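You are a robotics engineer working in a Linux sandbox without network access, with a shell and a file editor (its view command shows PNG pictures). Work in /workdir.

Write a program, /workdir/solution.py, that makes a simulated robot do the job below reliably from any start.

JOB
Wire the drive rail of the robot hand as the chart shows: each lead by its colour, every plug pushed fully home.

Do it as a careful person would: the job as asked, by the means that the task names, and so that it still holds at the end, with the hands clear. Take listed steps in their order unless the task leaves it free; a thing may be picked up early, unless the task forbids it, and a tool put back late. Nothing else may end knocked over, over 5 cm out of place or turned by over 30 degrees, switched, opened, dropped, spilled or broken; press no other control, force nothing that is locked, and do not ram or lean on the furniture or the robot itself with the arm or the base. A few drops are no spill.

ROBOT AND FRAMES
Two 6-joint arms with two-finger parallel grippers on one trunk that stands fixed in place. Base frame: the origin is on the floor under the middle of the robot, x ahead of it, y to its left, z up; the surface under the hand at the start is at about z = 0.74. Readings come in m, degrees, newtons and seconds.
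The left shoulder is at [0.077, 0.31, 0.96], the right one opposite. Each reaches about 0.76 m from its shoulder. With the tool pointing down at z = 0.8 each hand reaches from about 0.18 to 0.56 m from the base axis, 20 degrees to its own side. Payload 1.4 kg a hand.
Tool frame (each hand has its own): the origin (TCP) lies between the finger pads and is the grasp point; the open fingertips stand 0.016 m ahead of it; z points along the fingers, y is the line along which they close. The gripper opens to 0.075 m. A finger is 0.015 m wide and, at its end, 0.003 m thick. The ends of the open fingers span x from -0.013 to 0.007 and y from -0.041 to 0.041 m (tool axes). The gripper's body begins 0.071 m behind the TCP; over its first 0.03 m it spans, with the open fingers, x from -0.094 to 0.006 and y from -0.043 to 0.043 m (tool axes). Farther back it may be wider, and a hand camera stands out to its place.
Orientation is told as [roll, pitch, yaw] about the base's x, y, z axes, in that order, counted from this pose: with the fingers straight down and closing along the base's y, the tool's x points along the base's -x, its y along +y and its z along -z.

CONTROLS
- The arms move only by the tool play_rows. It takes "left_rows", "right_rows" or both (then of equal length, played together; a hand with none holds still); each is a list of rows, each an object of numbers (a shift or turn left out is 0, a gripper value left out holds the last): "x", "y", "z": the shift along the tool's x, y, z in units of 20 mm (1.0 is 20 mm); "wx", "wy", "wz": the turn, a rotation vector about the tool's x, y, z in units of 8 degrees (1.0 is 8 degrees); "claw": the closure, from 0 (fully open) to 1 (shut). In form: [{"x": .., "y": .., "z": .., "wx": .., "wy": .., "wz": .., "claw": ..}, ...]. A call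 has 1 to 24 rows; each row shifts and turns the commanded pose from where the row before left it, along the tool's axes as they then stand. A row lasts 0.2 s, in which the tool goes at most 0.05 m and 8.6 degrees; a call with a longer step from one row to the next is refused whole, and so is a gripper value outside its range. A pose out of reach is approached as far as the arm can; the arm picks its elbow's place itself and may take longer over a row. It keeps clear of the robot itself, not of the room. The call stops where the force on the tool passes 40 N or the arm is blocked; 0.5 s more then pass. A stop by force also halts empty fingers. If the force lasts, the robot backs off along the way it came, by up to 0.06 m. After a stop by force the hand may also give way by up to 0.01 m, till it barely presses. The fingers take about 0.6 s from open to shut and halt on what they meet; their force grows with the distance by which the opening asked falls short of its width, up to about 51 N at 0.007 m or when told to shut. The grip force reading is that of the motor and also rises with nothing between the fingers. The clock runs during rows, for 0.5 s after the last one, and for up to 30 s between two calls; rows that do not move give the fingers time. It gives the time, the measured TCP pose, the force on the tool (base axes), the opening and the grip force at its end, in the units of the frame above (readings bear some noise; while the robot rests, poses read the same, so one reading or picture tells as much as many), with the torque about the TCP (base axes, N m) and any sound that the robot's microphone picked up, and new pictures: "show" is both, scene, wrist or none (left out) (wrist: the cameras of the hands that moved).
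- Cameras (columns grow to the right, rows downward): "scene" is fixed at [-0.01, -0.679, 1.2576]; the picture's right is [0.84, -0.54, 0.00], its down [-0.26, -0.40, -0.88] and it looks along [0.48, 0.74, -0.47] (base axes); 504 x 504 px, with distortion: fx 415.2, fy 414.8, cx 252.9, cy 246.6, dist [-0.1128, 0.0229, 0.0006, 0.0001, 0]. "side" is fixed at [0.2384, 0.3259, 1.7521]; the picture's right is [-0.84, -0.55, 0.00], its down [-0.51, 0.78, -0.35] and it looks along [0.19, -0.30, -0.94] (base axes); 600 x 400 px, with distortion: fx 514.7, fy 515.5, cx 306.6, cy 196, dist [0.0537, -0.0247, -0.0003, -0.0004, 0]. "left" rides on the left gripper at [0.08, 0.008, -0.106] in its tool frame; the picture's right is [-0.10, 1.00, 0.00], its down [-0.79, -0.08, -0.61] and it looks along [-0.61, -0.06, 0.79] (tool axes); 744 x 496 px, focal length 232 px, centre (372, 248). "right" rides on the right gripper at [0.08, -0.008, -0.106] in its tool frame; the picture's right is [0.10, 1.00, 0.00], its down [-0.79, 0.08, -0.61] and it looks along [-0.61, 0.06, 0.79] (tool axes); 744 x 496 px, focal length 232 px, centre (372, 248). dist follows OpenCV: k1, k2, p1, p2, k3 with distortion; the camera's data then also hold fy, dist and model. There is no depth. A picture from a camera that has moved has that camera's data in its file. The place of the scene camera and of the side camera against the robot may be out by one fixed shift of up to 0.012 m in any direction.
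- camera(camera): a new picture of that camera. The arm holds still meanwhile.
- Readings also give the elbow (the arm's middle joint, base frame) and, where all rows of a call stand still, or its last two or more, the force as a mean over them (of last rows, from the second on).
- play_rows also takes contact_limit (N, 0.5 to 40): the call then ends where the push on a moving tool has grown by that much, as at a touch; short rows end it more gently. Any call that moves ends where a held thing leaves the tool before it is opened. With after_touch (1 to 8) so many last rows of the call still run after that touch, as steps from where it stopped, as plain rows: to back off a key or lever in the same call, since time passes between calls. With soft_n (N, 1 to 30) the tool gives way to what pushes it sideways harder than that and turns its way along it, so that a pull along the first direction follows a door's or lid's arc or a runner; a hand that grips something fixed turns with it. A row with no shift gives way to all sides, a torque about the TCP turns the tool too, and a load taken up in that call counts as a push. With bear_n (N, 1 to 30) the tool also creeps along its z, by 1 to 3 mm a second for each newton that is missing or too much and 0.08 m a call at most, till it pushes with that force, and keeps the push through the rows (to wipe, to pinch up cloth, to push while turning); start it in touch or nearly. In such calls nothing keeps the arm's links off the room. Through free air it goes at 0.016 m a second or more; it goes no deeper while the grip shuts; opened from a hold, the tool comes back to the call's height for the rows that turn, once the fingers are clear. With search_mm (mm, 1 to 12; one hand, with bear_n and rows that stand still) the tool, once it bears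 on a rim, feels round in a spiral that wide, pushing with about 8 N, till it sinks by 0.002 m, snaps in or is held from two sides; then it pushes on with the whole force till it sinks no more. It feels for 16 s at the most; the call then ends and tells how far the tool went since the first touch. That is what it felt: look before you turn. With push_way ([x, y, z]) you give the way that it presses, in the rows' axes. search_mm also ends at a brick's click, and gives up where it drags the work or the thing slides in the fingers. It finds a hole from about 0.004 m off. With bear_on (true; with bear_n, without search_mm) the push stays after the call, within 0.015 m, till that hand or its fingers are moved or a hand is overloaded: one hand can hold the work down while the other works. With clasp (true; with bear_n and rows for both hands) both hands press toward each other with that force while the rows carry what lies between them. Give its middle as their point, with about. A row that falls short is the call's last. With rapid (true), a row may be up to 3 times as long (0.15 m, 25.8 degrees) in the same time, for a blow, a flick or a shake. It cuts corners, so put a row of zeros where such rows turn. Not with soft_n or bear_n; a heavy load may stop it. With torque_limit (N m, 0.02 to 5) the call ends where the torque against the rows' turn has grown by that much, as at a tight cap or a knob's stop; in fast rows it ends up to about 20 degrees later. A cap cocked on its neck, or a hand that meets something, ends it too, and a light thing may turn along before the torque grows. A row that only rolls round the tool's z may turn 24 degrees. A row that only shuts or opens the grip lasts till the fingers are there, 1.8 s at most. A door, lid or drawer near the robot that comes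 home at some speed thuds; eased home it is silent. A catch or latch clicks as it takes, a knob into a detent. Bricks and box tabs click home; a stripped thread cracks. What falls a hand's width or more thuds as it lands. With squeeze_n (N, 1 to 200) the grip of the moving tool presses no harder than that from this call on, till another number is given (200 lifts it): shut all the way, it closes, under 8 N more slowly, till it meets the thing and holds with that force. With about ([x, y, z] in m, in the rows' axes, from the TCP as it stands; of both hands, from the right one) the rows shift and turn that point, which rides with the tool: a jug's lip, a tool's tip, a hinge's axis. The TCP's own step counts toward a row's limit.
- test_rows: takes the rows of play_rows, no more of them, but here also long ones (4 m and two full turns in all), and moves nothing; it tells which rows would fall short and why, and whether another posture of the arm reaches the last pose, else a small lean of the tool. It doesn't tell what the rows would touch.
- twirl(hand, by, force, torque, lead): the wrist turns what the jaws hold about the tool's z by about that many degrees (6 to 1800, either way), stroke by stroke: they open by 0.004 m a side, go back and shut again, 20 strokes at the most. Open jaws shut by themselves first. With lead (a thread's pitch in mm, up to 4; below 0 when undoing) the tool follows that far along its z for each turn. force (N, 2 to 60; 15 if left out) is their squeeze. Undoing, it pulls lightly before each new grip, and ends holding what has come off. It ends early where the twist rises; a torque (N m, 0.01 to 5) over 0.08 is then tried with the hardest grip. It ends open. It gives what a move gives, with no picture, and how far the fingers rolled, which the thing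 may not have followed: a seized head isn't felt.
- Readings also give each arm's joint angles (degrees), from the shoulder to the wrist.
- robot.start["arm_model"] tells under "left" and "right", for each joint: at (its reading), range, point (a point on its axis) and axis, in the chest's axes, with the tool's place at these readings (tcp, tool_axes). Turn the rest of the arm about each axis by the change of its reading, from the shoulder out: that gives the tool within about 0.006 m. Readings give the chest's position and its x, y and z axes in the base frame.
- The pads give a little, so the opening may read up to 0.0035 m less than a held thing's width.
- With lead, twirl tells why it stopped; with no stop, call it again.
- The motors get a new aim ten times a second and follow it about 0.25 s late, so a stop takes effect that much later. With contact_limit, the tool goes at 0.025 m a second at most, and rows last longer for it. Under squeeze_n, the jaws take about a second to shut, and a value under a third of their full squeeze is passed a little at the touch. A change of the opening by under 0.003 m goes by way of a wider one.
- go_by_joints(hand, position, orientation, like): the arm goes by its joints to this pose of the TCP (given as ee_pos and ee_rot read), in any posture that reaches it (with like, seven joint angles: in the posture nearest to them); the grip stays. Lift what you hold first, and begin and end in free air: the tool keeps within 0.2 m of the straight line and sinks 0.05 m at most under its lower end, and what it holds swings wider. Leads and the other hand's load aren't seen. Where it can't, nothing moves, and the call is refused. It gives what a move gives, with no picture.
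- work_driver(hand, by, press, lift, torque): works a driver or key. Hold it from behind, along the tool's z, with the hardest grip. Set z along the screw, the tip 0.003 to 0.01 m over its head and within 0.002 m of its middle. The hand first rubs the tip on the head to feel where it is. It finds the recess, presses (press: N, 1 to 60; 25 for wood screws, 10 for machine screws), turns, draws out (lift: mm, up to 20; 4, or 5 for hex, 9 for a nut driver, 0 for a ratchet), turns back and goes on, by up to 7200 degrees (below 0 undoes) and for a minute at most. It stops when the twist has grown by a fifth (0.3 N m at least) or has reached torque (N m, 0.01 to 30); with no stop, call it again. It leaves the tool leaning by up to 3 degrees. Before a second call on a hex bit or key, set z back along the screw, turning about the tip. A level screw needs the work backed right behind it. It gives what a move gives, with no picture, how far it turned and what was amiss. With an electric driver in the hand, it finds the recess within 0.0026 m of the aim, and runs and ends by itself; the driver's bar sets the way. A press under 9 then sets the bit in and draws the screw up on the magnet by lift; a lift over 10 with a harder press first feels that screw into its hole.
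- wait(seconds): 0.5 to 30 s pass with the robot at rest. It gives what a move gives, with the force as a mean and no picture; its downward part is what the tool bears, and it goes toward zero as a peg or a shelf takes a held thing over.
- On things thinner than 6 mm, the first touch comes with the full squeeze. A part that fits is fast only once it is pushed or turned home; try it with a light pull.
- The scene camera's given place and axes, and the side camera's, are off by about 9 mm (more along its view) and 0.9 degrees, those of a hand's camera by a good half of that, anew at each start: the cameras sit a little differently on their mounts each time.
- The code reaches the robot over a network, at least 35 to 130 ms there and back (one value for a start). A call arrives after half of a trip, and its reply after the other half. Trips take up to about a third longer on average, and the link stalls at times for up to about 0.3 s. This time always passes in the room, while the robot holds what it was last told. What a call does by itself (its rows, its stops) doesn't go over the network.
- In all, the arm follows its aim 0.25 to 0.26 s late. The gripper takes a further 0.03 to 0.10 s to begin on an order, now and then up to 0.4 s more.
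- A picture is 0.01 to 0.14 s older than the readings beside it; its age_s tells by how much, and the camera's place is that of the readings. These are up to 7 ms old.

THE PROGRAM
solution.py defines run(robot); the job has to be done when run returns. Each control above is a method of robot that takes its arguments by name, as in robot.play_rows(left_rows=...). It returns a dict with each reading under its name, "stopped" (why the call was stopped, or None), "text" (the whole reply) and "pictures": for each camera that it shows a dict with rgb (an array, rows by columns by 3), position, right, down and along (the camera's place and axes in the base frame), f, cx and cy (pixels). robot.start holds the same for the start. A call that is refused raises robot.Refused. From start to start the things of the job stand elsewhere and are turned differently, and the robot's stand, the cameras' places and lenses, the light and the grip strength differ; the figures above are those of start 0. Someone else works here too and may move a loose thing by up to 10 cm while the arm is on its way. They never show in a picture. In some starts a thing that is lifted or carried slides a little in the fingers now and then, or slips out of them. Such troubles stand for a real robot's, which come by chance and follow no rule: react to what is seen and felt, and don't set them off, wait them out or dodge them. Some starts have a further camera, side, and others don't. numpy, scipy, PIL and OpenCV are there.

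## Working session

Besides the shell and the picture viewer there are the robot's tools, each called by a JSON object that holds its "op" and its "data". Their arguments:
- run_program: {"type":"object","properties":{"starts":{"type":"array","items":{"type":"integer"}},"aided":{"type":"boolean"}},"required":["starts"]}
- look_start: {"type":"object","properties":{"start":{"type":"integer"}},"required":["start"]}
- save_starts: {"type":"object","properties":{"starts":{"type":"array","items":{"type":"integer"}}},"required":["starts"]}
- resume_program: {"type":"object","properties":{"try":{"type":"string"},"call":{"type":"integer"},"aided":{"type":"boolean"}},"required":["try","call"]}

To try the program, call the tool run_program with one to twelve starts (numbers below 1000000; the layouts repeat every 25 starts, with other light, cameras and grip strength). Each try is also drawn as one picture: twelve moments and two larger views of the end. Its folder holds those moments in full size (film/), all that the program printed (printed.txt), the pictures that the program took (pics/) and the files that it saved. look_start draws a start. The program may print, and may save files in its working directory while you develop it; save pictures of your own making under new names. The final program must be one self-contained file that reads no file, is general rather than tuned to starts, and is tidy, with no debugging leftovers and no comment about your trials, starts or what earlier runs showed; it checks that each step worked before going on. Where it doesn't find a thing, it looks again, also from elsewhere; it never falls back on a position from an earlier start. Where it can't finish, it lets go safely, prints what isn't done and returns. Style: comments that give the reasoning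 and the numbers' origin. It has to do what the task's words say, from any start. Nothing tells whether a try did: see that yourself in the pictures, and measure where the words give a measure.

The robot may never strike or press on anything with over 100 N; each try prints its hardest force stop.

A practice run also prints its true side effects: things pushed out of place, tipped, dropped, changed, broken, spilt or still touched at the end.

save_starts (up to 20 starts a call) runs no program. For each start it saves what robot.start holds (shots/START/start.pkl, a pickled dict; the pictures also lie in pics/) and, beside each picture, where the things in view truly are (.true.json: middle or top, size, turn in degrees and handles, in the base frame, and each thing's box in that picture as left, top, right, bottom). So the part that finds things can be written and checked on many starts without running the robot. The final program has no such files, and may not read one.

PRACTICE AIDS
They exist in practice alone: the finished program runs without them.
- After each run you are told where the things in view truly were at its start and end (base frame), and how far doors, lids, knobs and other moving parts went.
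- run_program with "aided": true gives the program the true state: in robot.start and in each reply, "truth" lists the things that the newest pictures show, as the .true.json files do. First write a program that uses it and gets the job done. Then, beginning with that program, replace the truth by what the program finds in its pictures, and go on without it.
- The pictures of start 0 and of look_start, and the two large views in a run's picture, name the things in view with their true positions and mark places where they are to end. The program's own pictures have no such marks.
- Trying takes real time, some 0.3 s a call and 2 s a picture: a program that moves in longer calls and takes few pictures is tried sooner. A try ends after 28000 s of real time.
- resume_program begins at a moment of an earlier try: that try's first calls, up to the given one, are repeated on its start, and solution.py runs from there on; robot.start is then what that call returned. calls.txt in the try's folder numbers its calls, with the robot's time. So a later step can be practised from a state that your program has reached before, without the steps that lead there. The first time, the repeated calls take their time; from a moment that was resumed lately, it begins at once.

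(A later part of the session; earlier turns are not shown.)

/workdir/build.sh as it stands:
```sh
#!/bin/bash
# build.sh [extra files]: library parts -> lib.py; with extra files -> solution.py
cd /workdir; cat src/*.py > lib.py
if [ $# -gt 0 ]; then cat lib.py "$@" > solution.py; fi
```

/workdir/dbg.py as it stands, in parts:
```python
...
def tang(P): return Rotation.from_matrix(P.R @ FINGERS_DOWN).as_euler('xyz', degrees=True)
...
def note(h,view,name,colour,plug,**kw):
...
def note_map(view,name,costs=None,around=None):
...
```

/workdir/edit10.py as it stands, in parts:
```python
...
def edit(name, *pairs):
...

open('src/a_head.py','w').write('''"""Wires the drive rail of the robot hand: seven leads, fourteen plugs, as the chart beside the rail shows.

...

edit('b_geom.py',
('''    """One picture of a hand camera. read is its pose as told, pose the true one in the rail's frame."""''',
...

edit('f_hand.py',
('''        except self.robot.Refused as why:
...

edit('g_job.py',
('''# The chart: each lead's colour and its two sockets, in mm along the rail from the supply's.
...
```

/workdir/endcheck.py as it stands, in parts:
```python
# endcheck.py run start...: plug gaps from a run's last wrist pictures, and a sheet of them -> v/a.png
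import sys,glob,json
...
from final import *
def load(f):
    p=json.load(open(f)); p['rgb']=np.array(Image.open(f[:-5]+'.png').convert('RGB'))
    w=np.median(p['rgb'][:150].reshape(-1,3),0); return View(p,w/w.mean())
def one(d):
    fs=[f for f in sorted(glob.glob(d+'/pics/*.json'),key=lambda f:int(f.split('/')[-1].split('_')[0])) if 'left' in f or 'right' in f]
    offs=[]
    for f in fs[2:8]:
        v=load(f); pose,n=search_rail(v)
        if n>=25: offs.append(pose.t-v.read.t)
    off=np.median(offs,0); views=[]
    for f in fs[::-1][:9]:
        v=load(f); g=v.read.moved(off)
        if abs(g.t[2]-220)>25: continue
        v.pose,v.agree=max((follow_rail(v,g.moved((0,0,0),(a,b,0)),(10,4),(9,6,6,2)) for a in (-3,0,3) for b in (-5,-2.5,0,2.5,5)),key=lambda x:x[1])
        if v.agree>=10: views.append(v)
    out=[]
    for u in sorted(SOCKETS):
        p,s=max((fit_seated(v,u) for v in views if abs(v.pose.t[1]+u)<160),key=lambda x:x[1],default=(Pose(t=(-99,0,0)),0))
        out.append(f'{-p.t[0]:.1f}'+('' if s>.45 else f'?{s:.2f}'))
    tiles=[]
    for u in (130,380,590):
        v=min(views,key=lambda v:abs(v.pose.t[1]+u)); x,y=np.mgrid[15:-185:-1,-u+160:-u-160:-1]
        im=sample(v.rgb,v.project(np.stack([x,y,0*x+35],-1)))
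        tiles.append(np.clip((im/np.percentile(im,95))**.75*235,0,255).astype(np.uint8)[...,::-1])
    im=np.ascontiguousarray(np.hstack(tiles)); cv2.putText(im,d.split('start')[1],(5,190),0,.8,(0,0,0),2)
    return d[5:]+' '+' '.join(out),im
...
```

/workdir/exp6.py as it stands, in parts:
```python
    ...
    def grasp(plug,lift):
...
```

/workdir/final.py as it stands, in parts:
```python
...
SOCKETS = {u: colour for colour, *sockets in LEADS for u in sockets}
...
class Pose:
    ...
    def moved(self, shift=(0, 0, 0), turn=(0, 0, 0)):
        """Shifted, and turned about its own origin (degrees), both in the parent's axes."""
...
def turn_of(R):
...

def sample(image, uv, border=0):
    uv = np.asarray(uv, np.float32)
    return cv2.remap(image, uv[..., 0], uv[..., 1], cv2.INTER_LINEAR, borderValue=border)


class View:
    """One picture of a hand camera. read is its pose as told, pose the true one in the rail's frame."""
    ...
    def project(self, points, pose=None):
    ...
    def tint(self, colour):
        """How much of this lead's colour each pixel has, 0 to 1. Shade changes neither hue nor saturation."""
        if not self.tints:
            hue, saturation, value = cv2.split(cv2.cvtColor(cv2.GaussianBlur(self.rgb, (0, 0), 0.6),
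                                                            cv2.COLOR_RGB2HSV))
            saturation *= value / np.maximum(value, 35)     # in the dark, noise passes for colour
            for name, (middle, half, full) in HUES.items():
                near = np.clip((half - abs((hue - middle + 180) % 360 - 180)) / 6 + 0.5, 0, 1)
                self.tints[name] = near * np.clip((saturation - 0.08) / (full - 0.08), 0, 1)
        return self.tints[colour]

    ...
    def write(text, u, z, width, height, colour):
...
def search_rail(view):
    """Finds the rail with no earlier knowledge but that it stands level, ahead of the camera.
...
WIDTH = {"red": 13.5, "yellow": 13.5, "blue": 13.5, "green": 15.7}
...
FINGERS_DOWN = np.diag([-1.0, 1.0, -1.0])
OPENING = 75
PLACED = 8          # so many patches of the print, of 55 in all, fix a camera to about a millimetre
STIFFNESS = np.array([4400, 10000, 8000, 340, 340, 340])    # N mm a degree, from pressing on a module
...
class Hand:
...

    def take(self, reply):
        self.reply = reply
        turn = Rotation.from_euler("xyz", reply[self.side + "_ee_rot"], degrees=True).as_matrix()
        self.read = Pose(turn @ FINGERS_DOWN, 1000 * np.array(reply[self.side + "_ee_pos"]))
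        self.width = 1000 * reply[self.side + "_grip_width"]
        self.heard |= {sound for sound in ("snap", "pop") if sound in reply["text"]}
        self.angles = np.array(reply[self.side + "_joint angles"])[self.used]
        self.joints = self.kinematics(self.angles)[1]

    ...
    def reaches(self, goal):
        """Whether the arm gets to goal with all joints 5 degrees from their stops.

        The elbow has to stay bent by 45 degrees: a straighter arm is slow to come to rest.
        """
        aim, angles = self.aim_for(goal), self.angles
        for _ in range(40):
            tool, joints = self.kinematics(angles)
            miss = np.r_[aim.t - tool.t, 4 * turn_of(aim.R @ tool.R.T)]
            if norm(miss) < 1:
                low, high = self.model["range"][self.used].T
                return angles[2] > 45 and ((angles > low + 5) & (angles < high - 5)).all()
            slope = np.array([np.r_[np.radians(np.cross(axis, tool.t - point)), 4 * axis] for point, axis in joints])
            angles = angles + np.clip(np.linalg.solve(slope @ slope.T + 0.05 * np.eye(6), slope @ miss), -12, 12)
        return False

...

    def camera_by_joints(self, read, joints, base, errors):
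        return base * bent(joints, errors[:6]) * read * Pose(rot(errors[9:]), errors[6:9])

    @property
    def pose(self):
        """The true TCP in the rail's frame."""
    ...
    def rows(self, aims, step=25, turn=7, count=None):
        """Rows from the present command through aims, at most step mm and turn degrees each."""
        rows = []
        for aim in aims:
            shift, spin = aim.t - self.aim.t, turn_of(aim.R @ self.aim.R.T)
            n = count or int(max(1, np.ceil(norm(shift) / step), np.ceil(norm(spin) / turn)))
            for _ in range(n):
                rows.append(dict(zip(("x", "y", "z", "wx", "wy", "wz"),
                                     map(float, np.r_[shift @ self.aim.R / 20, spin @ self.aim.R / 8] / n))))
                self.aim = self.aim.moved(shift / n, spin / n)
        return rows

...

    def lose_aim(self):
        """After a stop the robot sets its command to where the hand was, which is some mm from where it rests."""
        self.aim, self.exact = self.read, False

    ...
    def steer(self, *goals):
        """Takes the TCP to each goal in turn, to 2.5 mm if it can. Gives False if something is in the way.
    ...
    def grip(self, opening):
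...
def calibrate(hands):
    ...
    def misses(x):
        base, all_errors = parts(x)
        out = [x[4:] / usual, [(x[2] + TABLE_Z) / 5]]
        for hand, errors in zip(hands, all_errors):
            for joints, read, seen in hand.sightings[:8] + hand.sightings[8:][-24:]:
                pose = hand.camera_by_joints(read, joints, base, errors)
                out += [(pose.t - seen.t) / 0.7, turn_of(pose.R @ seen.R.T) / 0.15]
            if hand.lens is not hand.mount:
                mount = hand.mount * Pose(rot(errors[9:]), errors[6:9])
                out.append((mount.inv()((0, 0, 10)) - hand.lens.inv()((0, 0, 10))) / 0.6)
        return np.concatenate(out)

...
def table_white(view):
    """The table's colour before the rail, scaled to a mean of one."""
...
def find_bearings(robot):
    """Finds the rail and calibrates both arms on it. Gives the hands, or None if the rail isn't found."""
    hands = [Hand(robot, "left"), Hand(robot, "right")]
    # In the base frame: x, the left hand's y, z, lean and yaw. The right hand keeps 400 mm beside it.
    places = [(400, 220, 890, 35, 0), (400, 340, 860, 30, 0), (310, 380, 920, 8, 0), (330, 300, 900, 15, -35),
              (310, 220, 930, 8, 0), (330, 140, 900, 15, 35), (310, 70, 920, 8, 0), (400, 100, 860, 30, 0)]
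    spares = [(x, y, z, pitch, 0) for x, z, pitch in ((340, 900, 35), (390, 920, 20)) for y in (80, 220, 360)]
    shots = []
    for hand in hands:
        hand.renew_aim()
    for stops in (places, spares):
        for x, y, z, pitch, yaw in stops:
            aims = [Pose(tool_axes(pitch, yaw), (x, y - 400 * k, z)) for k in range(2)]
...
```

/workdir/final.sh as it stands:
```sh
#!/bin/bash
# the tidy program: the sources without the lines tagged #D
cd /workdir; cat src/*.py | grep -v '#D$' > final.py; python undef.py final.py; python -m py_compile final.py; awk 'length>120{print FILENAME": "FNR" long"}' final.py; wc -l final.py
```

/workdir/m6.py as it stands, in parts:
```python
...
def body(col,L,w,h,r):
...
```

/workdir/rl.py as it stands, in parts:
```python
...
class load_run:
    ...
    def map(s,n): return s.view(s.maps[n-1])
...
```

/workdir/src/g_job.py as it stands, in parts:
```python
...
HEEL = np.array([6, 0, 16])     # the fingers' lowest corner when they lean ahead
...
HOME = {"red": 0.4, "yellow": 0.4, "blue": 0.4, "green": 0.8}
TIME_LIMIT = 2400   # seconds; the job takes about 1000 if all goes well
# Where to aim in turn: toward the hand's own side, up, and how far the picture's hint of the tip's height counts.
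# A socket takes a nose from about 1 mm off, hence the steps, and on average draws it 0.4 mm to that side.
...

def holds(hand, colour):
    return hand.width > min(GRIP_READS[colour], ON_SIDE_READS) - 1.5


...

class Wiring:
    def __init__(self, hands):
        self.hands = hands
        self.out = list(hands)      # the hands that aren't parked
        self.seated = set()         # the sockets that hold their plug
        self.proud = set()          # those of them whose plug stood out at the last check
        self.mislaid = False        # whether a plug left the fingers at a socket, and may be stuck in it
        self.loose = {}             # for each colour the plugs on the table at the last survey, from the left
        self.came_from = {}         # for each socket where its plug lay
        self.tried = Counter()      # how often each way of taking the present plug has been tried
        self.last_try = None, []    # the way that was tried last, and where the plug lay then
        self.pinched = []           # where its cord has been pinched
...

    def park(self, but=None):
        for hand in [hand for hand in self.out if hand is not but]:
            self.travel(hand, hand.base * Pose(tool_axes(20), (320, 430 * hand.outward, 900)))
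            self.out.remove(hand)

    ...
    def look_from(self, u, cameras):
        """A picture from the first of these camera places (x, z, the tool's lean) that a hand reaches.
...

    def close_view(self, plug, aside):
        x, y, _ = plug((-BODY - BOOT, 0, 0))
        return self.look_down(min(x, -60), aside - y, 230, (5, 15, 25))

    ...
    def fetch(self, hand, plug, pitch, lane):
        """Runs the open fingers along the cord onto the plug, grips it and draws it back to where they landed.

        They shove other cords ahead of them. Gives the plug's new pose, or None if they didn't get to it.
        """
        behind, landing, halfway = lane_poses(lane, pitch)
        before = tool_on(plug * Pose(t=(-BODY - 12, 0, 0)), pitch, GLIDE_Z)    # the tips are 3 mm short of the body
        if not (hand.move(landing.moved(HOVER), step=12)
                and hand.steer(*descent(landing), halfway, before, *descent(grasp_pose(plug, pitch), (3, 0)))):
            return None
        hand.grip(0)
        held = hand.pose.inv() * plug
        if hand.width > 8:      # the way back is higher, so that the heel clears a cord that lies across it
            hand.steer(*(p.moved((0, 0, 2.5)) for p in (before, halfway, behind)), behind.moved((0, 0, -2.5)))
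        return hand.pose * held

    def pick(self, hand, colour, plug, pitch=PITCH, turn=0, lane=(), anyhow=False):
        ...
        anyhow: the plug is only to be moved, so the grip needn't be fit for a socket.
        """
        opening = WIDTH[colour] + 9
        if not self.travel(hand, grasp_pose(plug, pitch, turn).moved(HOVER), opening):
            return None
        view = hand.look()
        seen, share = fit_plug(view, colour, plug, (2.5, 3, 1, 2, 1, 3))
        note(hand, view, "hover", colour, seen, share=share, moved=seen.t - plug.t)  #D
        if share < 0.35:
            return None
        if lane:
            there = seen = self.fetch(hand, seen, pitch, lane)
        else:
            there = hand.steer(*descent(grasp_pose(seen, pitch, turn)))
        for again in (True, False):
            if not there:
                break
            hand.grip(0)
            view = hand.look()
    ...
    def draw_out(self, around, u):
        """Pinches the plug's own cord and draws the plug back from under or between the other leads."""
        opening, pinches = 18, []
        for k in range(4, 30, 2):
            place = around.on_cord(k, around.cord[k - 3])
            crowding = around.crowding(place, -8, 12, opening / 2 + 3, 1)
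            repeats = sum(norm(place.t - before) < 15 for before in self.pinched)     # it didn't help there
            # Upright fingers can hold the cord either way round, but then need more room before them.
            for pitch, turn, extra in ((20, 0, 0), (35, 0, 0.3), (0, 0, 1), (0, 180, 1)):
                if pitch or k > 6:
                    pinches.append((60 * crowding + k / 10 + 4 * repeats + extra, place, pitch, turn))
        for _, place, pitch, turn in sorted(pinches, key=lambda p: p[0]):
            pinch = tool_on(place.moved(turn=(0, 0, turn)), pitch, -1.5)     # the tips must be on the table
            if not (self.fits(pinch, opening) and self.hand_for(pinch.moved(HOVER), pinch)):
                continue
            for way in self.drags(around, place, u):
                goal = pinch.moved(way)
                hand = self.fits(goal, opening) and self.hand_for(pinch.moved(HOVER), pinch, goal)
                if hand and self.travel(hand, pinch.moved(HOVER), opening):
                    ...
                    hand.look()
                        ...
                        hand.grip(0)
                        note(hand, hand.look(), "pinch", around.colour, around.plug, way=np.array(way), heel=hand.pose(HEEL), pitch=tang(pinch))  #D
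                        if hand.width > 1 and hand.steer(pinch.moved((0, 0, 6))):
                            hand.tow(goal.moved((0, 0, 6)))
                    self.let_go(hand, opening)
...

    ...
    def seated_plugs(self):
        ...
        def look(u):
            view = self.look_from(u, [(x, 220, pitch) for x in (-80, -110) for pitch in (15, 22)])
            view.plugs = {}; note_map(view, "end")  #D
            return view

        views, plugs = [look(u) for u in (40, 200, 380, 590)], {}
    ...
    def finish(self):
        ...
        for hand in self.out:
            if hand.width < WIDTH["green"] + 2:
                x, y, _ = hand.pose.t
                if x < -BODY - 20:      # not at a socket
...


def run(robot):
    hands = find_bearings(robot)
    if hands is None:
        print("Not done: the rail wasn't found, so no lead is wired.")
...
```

View /workdir/v/a.png

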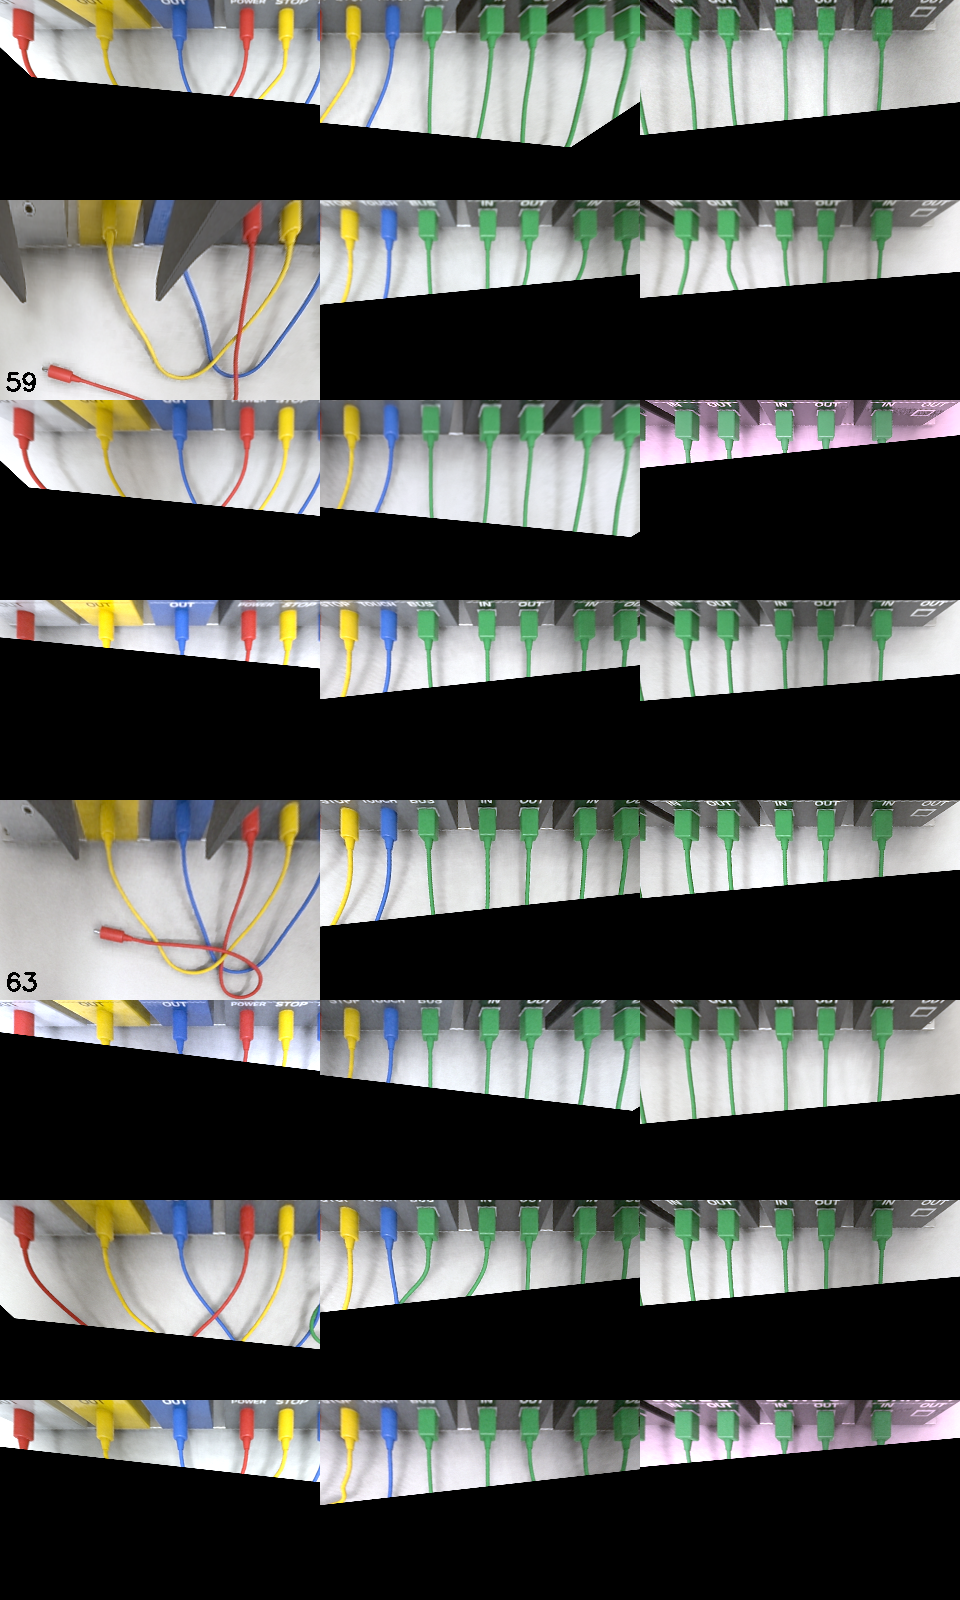

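```bash
cd /workdir; python - <<'E'
s=open('endcheck.py').read()
s=s.replace('''    w=np.median(p['rgb'][:150].reshape(-1,3),0); return View(p,w/w.mean())''','''    return View(p,WHITE.get('left' in f,(1,1,1)))''').replace('def load','WHITE={}\ndef load')
s=s.replace('''    offs=[]
    for f in fs[2:8]:
        v=load(f); pose,n=search_rail(v)
        if n>=25: offs.append(pose.t-v.read.t)
''','''    offs=[]; WHITE.clear(); new={}
    for f in fs[2:8]:
        v=load(f); v.pose,n=search_rail(v)
        if n>=25: offs.append(v.pose.t-v.read.t); new['left' in f]=table_white(v)
    WHITE.update(new)
''').replace("if abs(g.t[2]-220)>25: continue","if abs(g.t[2]-220)>25: break").replace("15:-185:-1","15:-95:-1").replace("(5,190),0,.8,(0,0,0)","(5,104),0,.7,(255,0,255)")
open('endcheck.py','w').write(s)

exec(open('edit10.py').read().split("open('src/a_head.py'")[0])
edit('b_geom.py',
('''                self.tints[name] = near * np.clip((saturation - 0.08) / (full - 0.08), 0, 1)
''','''                self.tints[name] = near * np.clip((saturation - 0.08) / (full - 0.08), 0, 1)    # the table has 0.08
'''),
('''def sample(image, uv, border=0):
''','''def sample(image, uv, border=0):
    """The image's values at these columns and rows, between pixels."""
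'''))
edit('f_hand.py',
('''OPENING = 75
''','''OPENING = 75        # the gripper's widest
'''),
('''    def take(self, reply):
''','''    def take(self, reply):
        """Notes the readings of a reply."""
'''),
('''            miss = np.r_[aim.t - tool.t, 4 * turn_of(aim.R @ tool.R.T)]
''','''            miss = np.r_[aim.t - tool.t, 4 * turn_of(aim.R @ tool.R.T)]     # a degree is 4 mm at the hand's length
'''),
('''    def camera_by_joints(self, read, joints, base, errors):
''','''    def camera_by_joints(self, read, joints, base, errors):
        """The true pose of a camera that is told to be at read, if the arm has these errors."""
'''),
('''    def lose_aim(self):''','''    def lose_aim(self):'''),
('''        """Rows from the present command through aims, at most step mm and turn degrees each."""
''','''        """Rows from the present command through aims, at most step mm and turn degrees each.

        A row's units are 20 mm and 8 degrees, and it may go 50 mm and 8.6 degrees at most.
        """
'''),
('''            for joints, read, seen in hand.sightings[:8] + hand.sightings[8:][-24:]:
''','''            # The first sightings span the most postures, the latest those of the present work. Each is good
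            # to about 0.7 mm and 0.15 degrees.
            for joints, read, seen in hand.sightings[:8] + hand.sightings[8:][-24:]:
'''),
('''    # In the base frame: x, the left hand's y, z, lean and yaw. The right hand keeps 400 mm beside it.
''','''    # In the base frame: x, the left hand's y, z, lean and yaw. The right hand keeps 400 mm beside it. The
    # postures differ widely, so that the joints' errors can be told apart; all are well over the modules.
'''))
edit('g_job.py',
('''TIME_LIMIT = 2400   # seconds; the job takes about 1000 if all goes well
''','''TIME_LIMIT = 4000   # seconds; four times what fourteen plugs take at 70 s each
'''),
('''def holds(hand, colour):
''','''def holds(hand, colour):
    """Whether the jaws still stand as wide as this plug's body."""
'''),
('''    def park(self, but=None):
''','''    def park(self, but=None):
        """Takes the hands high up to their own sides, out of each other's way."""
'''),
('''    def close_view(self, plug, aside):
''','''    def close_view(self, plug, aside):
        """From 230 mm up, centred on the plug's boot, a cord is 4 pixels wide."""
'''),
('''            if hand.width > 8:      # the way back''','''            if hand.width > 8:      # the way back''') if False else ('''        if share < 0.35:
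            return None
''','''        if share < 0.35:        # it has been moved, or too little of it shows
            return None
'''),
('''                hand.grip(0)
                view = hand.look()
                note(hand, view, "seated", SOCKETS[u], plug, off=hand.pose.t - grasp.t)  #D
''','''                hand.grip(0)
                hand.look()
'''),
('''            view = self.look_from(u, [(x, 220, pitch) for x in (-80, -110) for pitch in (15, 22)])
            view.plugs = {}; note_map(view, "end")  #D
            return view
''','''            return self.look_from(u, [(x, 220, pitch) for x in (-80, -110) for pitch in (15, 22)])
'''),
('''                        note(hand, hand.look(), "pinch", around.colour, around.plug, way=np.array(way), heel=hand.pose(HEEL), pitch=tang(pinch))  #D
                        if hand.width > 1 and hand.steer(pinch.moved((0, 0, 6))):
''','''                        note(hand, hand.look(), "pinch", around.colour, around.plug, way=np.array(way), heel=hand.pose(HEEL), pitch=tang(pinch))  #D
                        if hand.width > 1 and hand.steer(pinch.moved((0, 0, 6))):       # a cord reads about 2 mm
'''),
('''        opening, pinches = 18, []
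''','''        opening, pinches = 18, []       # that leaves 7 mm on each side of the cord
'''),
('''class Wiring:
''','''class Wiring:
    """The state of the work, and its steps."""

'''),
('''            if hand.width < WIDTH["green"] + 2:
''','''            if hand.width < WIDTH["green"] + 2:     # fingers that have let go stand wider
'''),
('''def run(robot):
''','''def run(robot):
    """Wires the rail. It prints only what isn't done."""
'''))
E
./final.sh; grep -n -iE "\b(run|runs|start|starts|trial|tried|layout|debug|earlier|seen)\b" final.py | grep -E '#|"""' | cut -c1-150; python -m pyflakes final.py 2>&1 | head; grep -n "say(\|note(\|LOOKS\|STEER\|open(\|pickle" final.py | head
```

```text
undefined {}
1779 final.py
23:# controller's POWER, STOP and TOUCH; the bus runs from its BUS to drive 1 and on from each OUT to the next IN.
272:    """Finds the rail with no earlier knowledge but that it stands level, ahead of the camera.
353:        free &= on[:, 0] > 0.2 - BODY - BOOT        # the boot's end runs on into the cord
430:    """The one of plugs that is this plug, seen again; None if none lies within so many mm."""
436:    """Where these points show on the level plane at height z, seen from the camera."""
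496:LINKED = 35             # a cord seen all the way costs about -10, one hidden for half its length this much
688:        self.mount = self.read.inv() * View(robot.start["pictures"][side]).read    # camera in the tool, as told
689:        self.lens = self.mount      # the same as seen from the fingertips
1111:        self.tried = Counter()      # how often each way of taking the present plug has been tried
1112:        self.last_try = None, []    # the way that was tried last, and where the plug lay then
1198:        # That part runs from 9 degrees behind the tool's z to the fingertips, 31 degrees ahead of it.
1232:        claims = [(socket_pose(v), 9)] * (v in self.seated)     # earlier pictures spoke for that one
1258:        """Runs the open fingers along the cord onto the plug, grips it and draws it back to where they landed.
1458:    # Each gives whether it could be tried.
1660:        return moves[sum(self.tried.values()) // 5 % 2][:2]     # after five tries the other end has its turn
1697:        """The poses of the plugs in the sockets, seen from above, where their back ends show against the table."""
python3.13: No module named pyflakes
```

```bash
cd /workdir; cat > unused.py <<'E'
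import ast,sys,collections
t=ast.parse(open('final.py').read())
loads=collections.Counter(); attrs=collections.Counter()
for n in ast.walk(t):
    if isinstance(n,ast.Name) and isinstance(n.ctx,ast.Load): loads[n.id]+=1
    if isinstance(n,ast.Attribute) and isinstance(n.ctx,ast.Load): attrs[n.attr]+=1
for n in ast.walk(t):
    if isinstance(n,ast.FunctionDef):
        if not loads[n.name] and not attrs[n.name] and not n.name.startswith('__'): print('func',n.name)
        L={m.id for m in ast.walk(n) if isinstance(m,ast.Name) and isinstance(m.ctx,ast.Load)}
        S={m.id for m in ast.walk(n) if isinstance(m,ast.Name) and isinstance(m.ctx,ast.Store)}|{a.arg for a in n.args.args}
        if S-L-{'_','self'}: print(n.name,S-L-{'_','self'})
    if isinstance(n,ast.Attribute) and isinstance(n.ctx,ast.Store) and not attrs[n.attr]: print('attr',n.attr)
for n in t.body:
    if isinstance(n,ast.Assign):
        for m in ast.walk(n):
            if isinstance(m,ast.Name) and isinstance(m.ctx,ast.Store) and not loads[m.id]: print('const',m.id)
E
python unused.py; cat > m67.py <<'E'
from rl import *
for st in (57,59,60,162):
    v=load_run(25,st).map(2); s=cv2.cvtColor(cv2.GaussianBlur(v.rgb,(0,0),.6),cv2.COLOR_RGB2HSV)[...,1]
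    x,y=np.mgrid[-20:-200:-2,-200:-450:-2]; q=sample(s,v.project(np.stack([x,y,0*x],-1))); print(st,np.round(np.percentile(q,[50,75,85]),3).tolist())
E
./build.sh; python m67.py; sed -n '/def seated_plugs/,/def check_seats/p;/^def run/,$p' final.py
```

```text
57 [0.015, 0.027, 0.099]
59 [0.014, 0.027, 0.041]
60 [0.015, 0.025, 0.081]
162 [0.012, 0.019, 0.09]
    def seated_plugs(self):
        """The poses of the plugs in the sockets, seen from above, where their back ends show against the table."""
        def look(u):
            return self.look_from(u, [(x, 220, pitch) for x in (-80, -110) for pitch in (15, 22)])

        views, plugs = [look(u) for u in (40, 200, 380, 590)], {}
        for u in SOCKETS:
            plug, share = max((fit_seated(view, u) for view in views if abs(view.pose.t[1] + u) < 160),
                              key=lambda fit: fit[1], default=(None, 0))
            if u in self.seated and share > 0.45 and plug.t[0] > -HOME[SOCKETS[u]]:
                plugs[u] = plug
            elif u in self.seated or share > 0.45:
                # In doubt, two looks 100 mm apart have to agree; they don't on a plug that lies on the table.
                (a, share_a), (b, share_b) = (fit_seated(look(u + aside), u) for aside in (-50, 50))
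                if min(share_a, share_b) > 0.2 and norm(a.t - b.t) < 5:
                    plugs[u] = Pose(a.R, np.average([a.t, b.t], 0, [share_a, share_b]))
        return plugs

    def check_seats(self):
def run(robot):
    """Wires the rail. It prints only what isn't done."""
    hands = find_bearings(robot)
    if hands is None:
        print("Not done: the rail wasn't found, so no lead is wired.")
        return
    wiring = Wiring(hands)
    try:
        wiring.wire_all()
    except Exception as trouble:    # whatever it is, the hands still have to let go and stand clear
        print(f"Stopped early: {trouble}")
    wiring.finish()
```

```bash
cd /workdir; python - <<'E'
s=open('src/b_geom.py').read()
a='''                self.tints[name] = near * np.clip((saturation - 0.08) / (full - 0.08), 0, 1)    # the table has 0.08
'''
b='''                self.tints[name] = near * np.clip((saturation - 0.08) / (full - 0.08), 0, 1)    # the table: under 0.08
'''
assert a in s; open('src/b_geom.py','w').write(s.replace(a,b))
E
./final.sh; cp final.py solution.py; cp final.py sol_final1.py; md5sum solution.py
```

```text
undefined {}
1779 final.py
45fab6650428971bae826907d1e9d4a6  solution.py
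```

{"op": "run_program", "data": {"starts": [200,201,202,203,204,205,206,208]}}

```text
start 200: the program ran to its end; ended at 885 s after 560 calls; force stops 0; side effects: none; picture: runs/026_start200/film.png
truly, at the start (base frame, m): red lead middle [0.295, 0.286, 0.743]; red plug middle [0.406, 0.292, 0.747], turned -100.0 degrees; red plug middle [0.393, 0.241, 0.748], turned -101.0 degrees; yellow lead middle [0.391, 0.23, 0.743]; yellow plug middle [0.495, 0.236, 0.747], turned -100.0 degrees; yellow plug middle [0.486, 0.188, 0.747], turned -100.0 degrees; blue lead middle [0.391, 0.107, 0.743]; blue plug middle [0.481, 0.148, 0.747], turned -79.0 degrees; blue plug middle [0.49, 0.101, 0.747], turned -79.0 degrees; green lead middle [0.34, -0.09, 0.743]; green plug middle [0.424, -0.061, 0.747], turned -87.0 degrees; green plug middle [0.427, -0.109, 0.747], turned -87.0 degrees; green lead middle [0.441, -0.128, 0.743]; green plug middle [0.493, -0.057, 0.747], turned -78.0 degrees; green plug middle [0.503, -0.104, 0.747], turned -78.0 degrees; green lead middle [0.38, -0.27, 0.743]
truly, at the end (base frame, m): red lead middle [0.443, 0.176, 0.762]; red plug middle [0.532, 0.285, 0.78], turned -89.0 degrees; red plug middle [0.532, 0.069, 0.78], turned -90.0 degrees; yellow lead middle [0.445, 0.117, 0.761]; yellow plug middle [0.534, 0.207, 0.78], turned -90.0 degrees; yellow plug middle [0.534, 0.031, 0.78], turned -90.0 degrees; blue lead middle [0.446, 0.064, 0.762]; blue plug middle [0.534, 0.134, 0.78], turned -90.0 degrees; blue plug middle [0.534, -0.007, 0.78], turned -91.0 degrees; green lead middle [0.449, -0.169, 0.771]; green plug middle [0.533, -0.142, 0.78], turned -90.0 degrees; green plug middle [0.533, -0.196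, 0.78], turned -90.0 degrees; green lead middle [0.465, -0.106, 0.77]; green plug middle [0.533, -0.045, 0.78], turned -90.0 degrees; green plug middle [0.533, -0.102, 0.781], turned -90.0 degrees; green lead middle [0.449, -0.263, 0.77]

start 201: the program ran to its end; ended at 858 s after 544 calls; force stops 0; side effects: none; picture: runs/026_start201/film.png
truly, at the start (base frame, m): red lead middle [0.263, 0.306, 0.743]; red plug middle [0.371, 0.319, 0.747], turned -96.0 degrees; red plug middle [0.366, 0.272, 0.747], turned -96.0 degrees; yellow lead middle [0.256, 0.173, 0.743]; yellow plug middle [0.353, 0.209, 0.747], turned -83.0 degrees; yellow plug middle [0.359, 0.161, 0.747], turned -83.0 degrees; blue lead middle [0.362, 0.143, 0.743]; blue plug middle [0.448, 0.196, 0.747], turned -93.0 degrees; blue plug middle [0.445, 0.148, 0.747], turned -93.0 degrees; green lead middle [0.301, -0.012, 0.743]; green plug middle [0.388, 0.002, 0.747], turned -96.0 degrees; green plug middle [0.383, -0.045, 0.747], turned -96.0 degrees; green lead middle [0.3, -0.126, 0.743]; green plug middle [0.384, -0.096, 0.747], turned -86.0 degrees; green plug middle [0.387, -0.144, 0.747], turned -86.0 degrees; green lead middle [0.357, -0.211, 0.743]
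truly, at the end (base frame, m): red lead middle [0.392, 0.227, 0.762]; red plug middle [0.482, 0.335, 0.78], turned -90.0 degrees; red plug middle [0.482, 0.119, 0.78], turned -91.0 degrees; yellow lead middle [0.395, 0.169, 0.762]; yellow plug middle [0.484, 0.257, 0.78], turned -90.0 degrees; yellow plug middle [0.484, 0.081, 0.78], turned -90.0 degrees; blue lead middle [0.402, 0.1, 0.762]; blue plug middle [0.484, 0.184, 0.78], turned -90.0 degrees; blue plug middle [0.484, 0.043, 0.78], turned -90.0 degrees; green lead middle [0.399, -0.024, 0.77]; green plug middle [0.483, 0.005, 0.78], turned -90.0 degrees; green plug middle [0.483, -0.052, 0.78], turned -90.0 degrees; green lead middle [0.399, -0.119, 0.771]; green plug middle [0.483, -0.092, 0.78], turned -90.0 degrees; green plug middle [0.483, -0.146, 0.78], turned -90.0 degrees; green lead middle [0.399, -0.213, 0.771]

start 202: the program ran to its end; ended at 820 s after 520 calls; force stops 0; side effects: none; picture: runs/026_start202/film.png
truly, at the start (base frame, m): red lead middle [0.34, 0.376, 0.743]; red plug middle [0.447, 0.391, 0.747], turned -95.0 degrees; red plug middle [0.443, 0.343, 0.747], turned -95.0 degrees; yellow lead middle [0.256, 0.248, 0.743]; yellow plug middle [0.356, 0.275, 0.747], turned -89.0 degrees; yellow plug middle [0.357, 0.227, 0.747], turned -89.0 degrees; blue lead middle [0.288, 0.134, 0.743]; blue plug middle [0.386, 0.146, 0.747], turned -97.0 degrees; blue plug middle [0.38, 0.098, 0.747], turned -97.0 degrees; green lead middle [0.351, -0.011, 0.743]; green plug middle [0.42, 0.049, 0.747], turned -62.0 degrees; green plug middle [0.435, 0.003, 0.747], turned -63.0 degrees; green lead middle [0.298, -0.082, 0.743]; green plug middle [0.381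, -0.107, 0.747], turned -121.0 degrees; green plug middle [0.368, -0.133, 0.747], turned -112.0 degrees; green lead middle [0.277, -0.174, 0.743]
truly, at the end (base frame, m): red lead middle [0.392, 0.277, 0.763]; red plug middle [0.481, 0.385, 0.78], turned -89.0 degrees; red plug middle [0.482, 0.169, 0.78], turned -91.0 degrees; yellow lead middle [0.395, 0.218, 0.762]; yellow plug middle [0.484, 0.307, 0.78], turned -89.0 degrees; yellow plug middle [0.484, 0.131, 0.78], turned -90.0 degrees; blue lead middle [0.396, 0.163, 0.762]; blue plug middle [0.484, 0.234, 0.78], turned -89.0 degrees; blue plug middle [0.484, 0.093, 0.78], turned -90.0 degrees; green lead middle [0.399, 0.027, 0.77]; green plug middle [0.483, 0.055, 0.78], turned -90.0 degrees; green plug middle [0.483, -0.002, 0.78], turned -90.0 degrees; green lead middle [0.399, -0.069, 0.771]; green plug middle [0.483, -0.042, 0.78], turned -90.0 degrees; green plug middle [0.483, -0.096, 0.781], turned -90.0 degrees; green lead middle [0.399, -0.163, 0.772]

start 203: the program ran to its end; ended at 888 s after 593 calls; force stops 0; side effects: none; picture: runs/026_start203/film.png
truly, at the start (base frame, m): red lead middle [0.273, 0.245, 0.743]; red plug middle [0.367, 0.3, 0.747], turned -73.0 degrees; red plug middle [0.381, 0.254, 0.747], turned -73.0 degrees; yellow lead middle [0.351, 0.146, 0.743]; yellow plug middle [0.454, 0.157, 0.747], turned -97.0 degrees; yellow plug middle [0.448, 0.109, 0.747], turned -97.0 degrees; blue lead middle [0.354, 0.018, 0.743]; blue plug middle [0.453, 0.02, 0.747], turned -103.0 degrees; blue plug middle [0.442, -0.027, 0.747], turned -103.0 degrees; green lead middle [0.279, -0.057, 0.743]; green plug middle [0.365, -0.028, 0.747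], turned -86.0 degrees; green plug middle [0.363, -0.078, 0.747], turned -86.0 degrees; green lead middle [0.296, -0.138, 0.743]; green plug middle [0.386, -0.145, 0.747], turned -106.0 degrees; green plug middle [0.368, -0.188, 0.747], turned -110.0 degrees; green lead middle [0.36, -0.228, 0.743]
truly, at the end (base frame, m): red lead middle [0.392, 0.177, 0.762]; red plug middle [0.481, 0.285, 0.78], turned -90.0 degrees; red plug middle [0.482, 0.069, 0.78], turned -91.0 degrees; yellow lead middle [0.397, 0.117, 0.756]; yellow plug middle [0.484, 0.207, 0.78], turned -90.0 degrees; yellow plug middle [0.484, 0.031, 0.779], turned -90.0 degrees; blue lead middle [0.395, 0.065, 0.766]; blue plug middle [0.484, 0.134, 0.78], turned -90.0 degrees; blue plug middle [0.484, -0.007, 0.78], turned -91.0 degrees; green lead middle [0.399, -0.074, 0.771]; green plug middle [0.483, -0.045, 0.78], turned -90.0 degrees; green plug middle [0.483, -0.102, 0.78], turned -90.0 degrees; green lead middle [0.399, -0.17, 0.767]; green plug middle [0.483, -0.142, 0.779], turned -89.0 degrees; green plug middle [0.483, -0.196, 0.78], turned -90.0 degrees; green lead middle [0.399, -0.266, 0.771]

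start 204: the program ran to its end; ended at 949 s after 635 calls; force stops 0; side effects: none; picture: runs/026_start204/film.png
truly, at the start (base frame, m): red lead middle [0.348, 0.41, 0.743]; red plug middle [0.456, 0.429, 0.747], turned -93.0 degrees; red plug middle [0.453, 0.381, 0.747], turned -93.0 degrees; yellow lead middle [0.275, 0.216, 0.743]; yellow plug middle [0.374, 0.248, 0.747], turned -85.0 degrees; yellow plug middle [0.378, 0.201, 0.747], turned -85.0 degrees; blue lead middle [0.325, 0.116, 0.743]; blue plug middle [0.418, 0.149, 0.747], turned -85.0 degrees; blue plug middle [0.422, 0.101, 0.747], turned -84.0 degrees; green lead middle [0.354, 0.034, 0.743]; green plug middle [0.441, 0.048, 0.747], turned -97.0 degrees; green plug middle [0.436, 0.001, 0.747], turned -97.0 degrees; green lead middle [0.282, -0.083, 0.743]; green plug middle [0.368, -0.062, 0.747], turned -92.0 degrees; green plug middle [0.366, -0.11, 0.747], turned -92.0 degrees; green lead middle [0.326, -0.185, 0.743]
truly, at the end (base frame, m): red lead middle [0.4, 0.281, 0.765]; red plug middle [0.481, 0.385, 0.781], turned -89.0 degrees; red plug middle [0.481, 0.168, 0.781], turned -88.0 degrees; yellow lead middle [0.401, 0.226, 0.759]; yellow plug middle [0.483, 0.307, 0.78], turned -90.0 degrees; yellow plug middle [0.484, 0.131, 0.78], turned -90.0 degrees; blue lead middle [0.395, 0.163, 0.763]; blue plug middle [0.484, 0.234, 0.78], turned -90.0 degrees; blue plug middle [0.484, 0.093, 0.78], turned -90.0 degrees; green lead middle [0.399, 0.027, 0.771]; green plug middle [0.483, 0.055, 0.78], turned -90.0 degrees; green plug middle [0.483, -0.002, 0.78], turned -90.0 degrees; green lead middle [0.399, -0.069, 0.77]; green plug middle [0.483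, -0.042, 0.78], turned -90.0 degrees; green plug middle [0.483, -0.096, 0.78], turned -90.0 degrees; green lead middle [0.399, -0.162, 0.769]

start 205: the program ran to its end; ended at 806 s after 510 calls; force stops 0; side effects: none; picture: runs/026_start205/film.png
truly, at the start (base frame, m): red lead middle [0.311, 0.302, 0.743]; red plug middle [0.417, 0.333, 0.747], turned -79.0 degrees; red plug middle [0.413, 0.305, 0.747], turned -78.0 degrees; yellow lead middle [0.383, 0.218, 0.743]; yellow plug middle [0.485, 0.207, 0.747], turned -107.0 degrees; yellow plug middle [0.471, 0.161, 0.747], turned -112.0 degrees; blue lead middle [0.361, 0.045, 0.744]; blue plug middle [0.453, 0.087, 0.747], turned -77.0 degrees; blue plug middle [0.455, 0.049, 0.747], turned -73.0 degrees; green lead middle [0.376, -0.01, 0.744]; green plug middle [0.46, -0.017, 0.747], turned -112.0 degrees; green plug middle [0.455, -0.053, 0.747], turned -105.0 degrees; green lead middle [0.329, -0.124, 0.743]; green plug middle [0.417, -0.114, 0.747], turned -99.0 degrees; green plug middle [0.409, -0.161, 0.747], turned -99.0 degrees; green lead middle [0.388, -0.272, 0.743]
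truly, at the end (base frame, m): red lead middle [0.442, 0.227, 0.762]; red plug middle [0.532, 0.335, 0.78], turned -89.0 degrees; red plug middle [0.532, 0.119, 0.78], turned -90.0 degrees; yellow lead middle [0.445, 0.168, 0.761]; yellow plug middle [0.534, 0.257, 0.78], turned -90.0 degrees; yellow plug middle [0.534, 0.081, 0.78], turned -91.0 degrees; blue lead middle [0.445, 0.115, 0.765]; blue plug middle [0.534, 0.184, 0.78], turned -90.0 degrees; blue plug middle [0.534, 0.043, 0.78], turned -91.0 degrees; green lead middle [0.449, -0.024, 0.77]; green plug middle [0.533, 0.005, 0.78], turned -90.0 degrees; green plug middle [0.533, -0.052, 0.78], turned -90.0 degrees; green lead middle [0.449, -0.119, 0.771]; green plug middle [0.533, -0.092, 0.78], turned -90.0 degrees; green plug middle [0.533, -0.146, 0.781], turned -90.0 degrees; green lead middle [0.449, -0.211, 0.77]

start 206: the program ran to its end; ended at 1151 s after 763 calls; force stops 0; side effects: none; picture: runs/026_start206/film.png
truly, at the start (base frame, m): red lead middle [0.294, 0.24, 0.743]; red plug middle [0.394, 0.248, 0.748], turned -103.0 degrees; red plug middle [0.403, 0.207, 0.747], turned -98.0 degrees; yellow lead middle [0.393, 0.249, 0.743]; yellow plug middle [0.491, 0.279, 0.747], turned -89.0 degrees; yellow plug middle [0.496, 0.23, 0.747], turned -86.0 degrees; blue lead middle [0.385, 0.17, 0.743]; blue plug middle [0.483, 0.174, 0.747], turned -102.0 degrees; blue plug middle [0.474, 0.127, 0.747], turned -102.0 degrees; green lead middle [0.351, 0.035, 0.743]; green plug middle [0.437, 0.058, 0.747], turned -91.0 degrees; green plug middle [0.436, 0.01, 0.747], turned -91.0 degrees; green lead middle [0.346, -0.054, 0.743]; green plug middle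 [0.431, -0.029, 0.747], turned -89.0 degrees; green plug middle [0.432, -0.077, 0.747], turned -89.0 degrees; green lead middle [0.392, -0.219, 0.743]
truly, at the end (base frame, m): red lead middle [0.442, 0.277, 0.762]; red plug middle [0.531, 0.385, 0.78], turned -90.0 degrees; red plug middle [0.532, 0.169, 0.78], turned -91.0 degrees; yellow lead middle [0.446, 0.212, 0.762]; yellow plug middle [0.534, 0.307, 0.78], turned -89.0 degrees; yellow plug middle [0.534, 0.131, 0.78], turned -90.0 degrees; blue lead middle [0.446, 0.159, 0.761]; blue plug middle [0.534, 0.234, 0.78], turned -89.0 degrees; blue plug middle [0.534, 0.093, 0.78], turned -90.0 degrees; green lead middle [0.449, 0.027, 0.77]; green plug middle [0.533, 0.055, 0.78], turned -90.0 degrees; green plug middle [0.533, -0.002, 0.78], turned -90.0 degrees; green lead middle [0.449, -0.069, 0.769]; green plug middle [0.533, -0.042, 0.78], turned -90.0 degrees; green plug middle [0.534, -0.096, 0.78], turned -90.0 degrees; green lead middle [0.449, -0.162, 0.769]

start 208: the program ran to its end; ended at 904 s after 581 calls; force stops 0; side effects: none; picture: runs/026_start208/film.png
truly, at the start (base frame, m): red lead middle [0.405, 0.432, 0.743]; red plug middle [0.506, 0.391, 0.747], turned -125.0 degrees; red plug middle [0.478, 0.352, 0.747], turned -125.0 degrees; yellow lead middle [0.332, 0.186, 0.743]; yellow plug middle [0.425, 0.232, 0.747], turned -77.0 degrees; yellow plug middle [0.436, 0.185, 0.747], turned -77.0 degrees; blue lead middle [0.382, 0.081, 0.743]; blue plug middle [0.474, 0.119, 0.747], turned -82.0 degrees; blue plug middle [0.481, 0.071, 0.747], turned -82.0 degrees; green lead middle [0.361, -0.067, 0.743]; green plug middle [0.425, -0.006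, 0.747], turned -62.0 degrees; green plug middle [0.448, -0.048, 0.747], turned -62.0 degrees; green lead middle [0.408, -0.133, 0.743]; green plug middle [0.496, -0.123, 0.747], turned -99.0 degrees; green plug middle [0.489, -0.17, 0.747], turned -99.0 degrees; green lead middle [0.389, -0.238, 0.743]
truly, at the end (base frame, m): red lead middle [0.442, 0.226, 0.762]; red plug middle [0.531, 0.335, 0.78], turned -89.0 degrees; red plug middle [0.532, 0.119, 0.78], turned -90.0 degrees; yellow lead middle [0.445, 0.168, 0.762]; yellow plug middle [0.533, 0.257, 0.78], turned -89.0 degrees; yellow plug middle [0.534, 0.081, 0.78], turned -90.0 degrees; blue lead middle [0.446, 0.113, 0.762]; blue plug middle [0.534, 0.184, 0.78], turned -90.0 degrees; blue plug middle [0.534, 0.043, 0.78], turned -90.0 degrees; green lead middle [0.449, -0.024, 0.77]; green plug middle [0.533, 0.005, 0.78], turned -90.0 degrees; green plug middle [0.533, -0.052, 0.78], turned -90.0 degrees; green lead middle [0.449, -0.119, 0.77]; green plug middle [0.534, -0.092, 0.78], turned -90.0 degrees; green plug middle [0.533, -0.146, 0.78], turned -90.0 degrees; green lead middle [0.45, -0.215, 0.764]
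```

```bash
cd /workdir; md5sum solution.py final.py runs/026_start200/solution.py; wc -c runs/026_start*/printed.txt; timeout 540 python endcheck.py 26 200 201 202 203 204 205 206 208
```

```text
45fab6650428971bae826907d1e9d4a6  solution.py
45fab6650428971bae826907d1e9d4a6  final.py
45fab6650428971bae826907d1e9d4a6  runs/026_start200/solution.py
0 runs/026_start200/printed.txt
0 runs/026_start201/printed.txt
0 runs/026_start202/printed.txt
0 runs/026_start203/printed.txt
0 runs/026_start204/printed.txt
0 runs/026_start205/printed.txt
0 runs/026_start206/printed.txt
0 runs/026_start208/printed.txt
0 total
026_start200 -0.1 -0.3 -0.3 -0.6 -0.2 -0.5 -0.2 -0.3 -0.5 -0.1 -0.2 -0.1 -0.1 -0.3
026_start201 -0.1 -0.4 -0.2 -0.4 -0.2 -0.4 0.1 -0.4 -0.4 -0.2 -0.0 -0.4 -0.2 0.1
026_start202 -0.0 -0.4 -0.4 -0.5 -0.1 -0.5 0.0 -0.2 -0.1 -0.1 -0.0 -0.0 0.0 -0.0
026_start203 0.3 -0.7 -0.5 -0.4 -0.1 -0.7 0.1 -0.3 0.4 -0.1 -0.3 -0.3 -0.4 -0.2
026_start204 0.1 0.2 -0.6 -0.5 -0.3 -0.5 -0.0 0.1 -0.0 -0.1 0.1 -0.1 -0.1 0.0
026_start205 0.0 -0.7 -0.5 -0.6 -0.5 -0.7 -0.2 -0.0 -0.3 -0.2 -0.2 -0.1 -0.3 -0.2
026_start206 -0.1 -0.6 -0.4 -0.5 -0.3 -0.5 -0.0 -0.3 -0.0 -0.2 0.0 -0.0 -0.0 0.1
026_start208 0.2 -0.5 -0.4 -0.6 -0.5 -0.5 -0.4 -0.3 -0.3 -0.3 0.4 -0.4 -0.2 -0.2
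```

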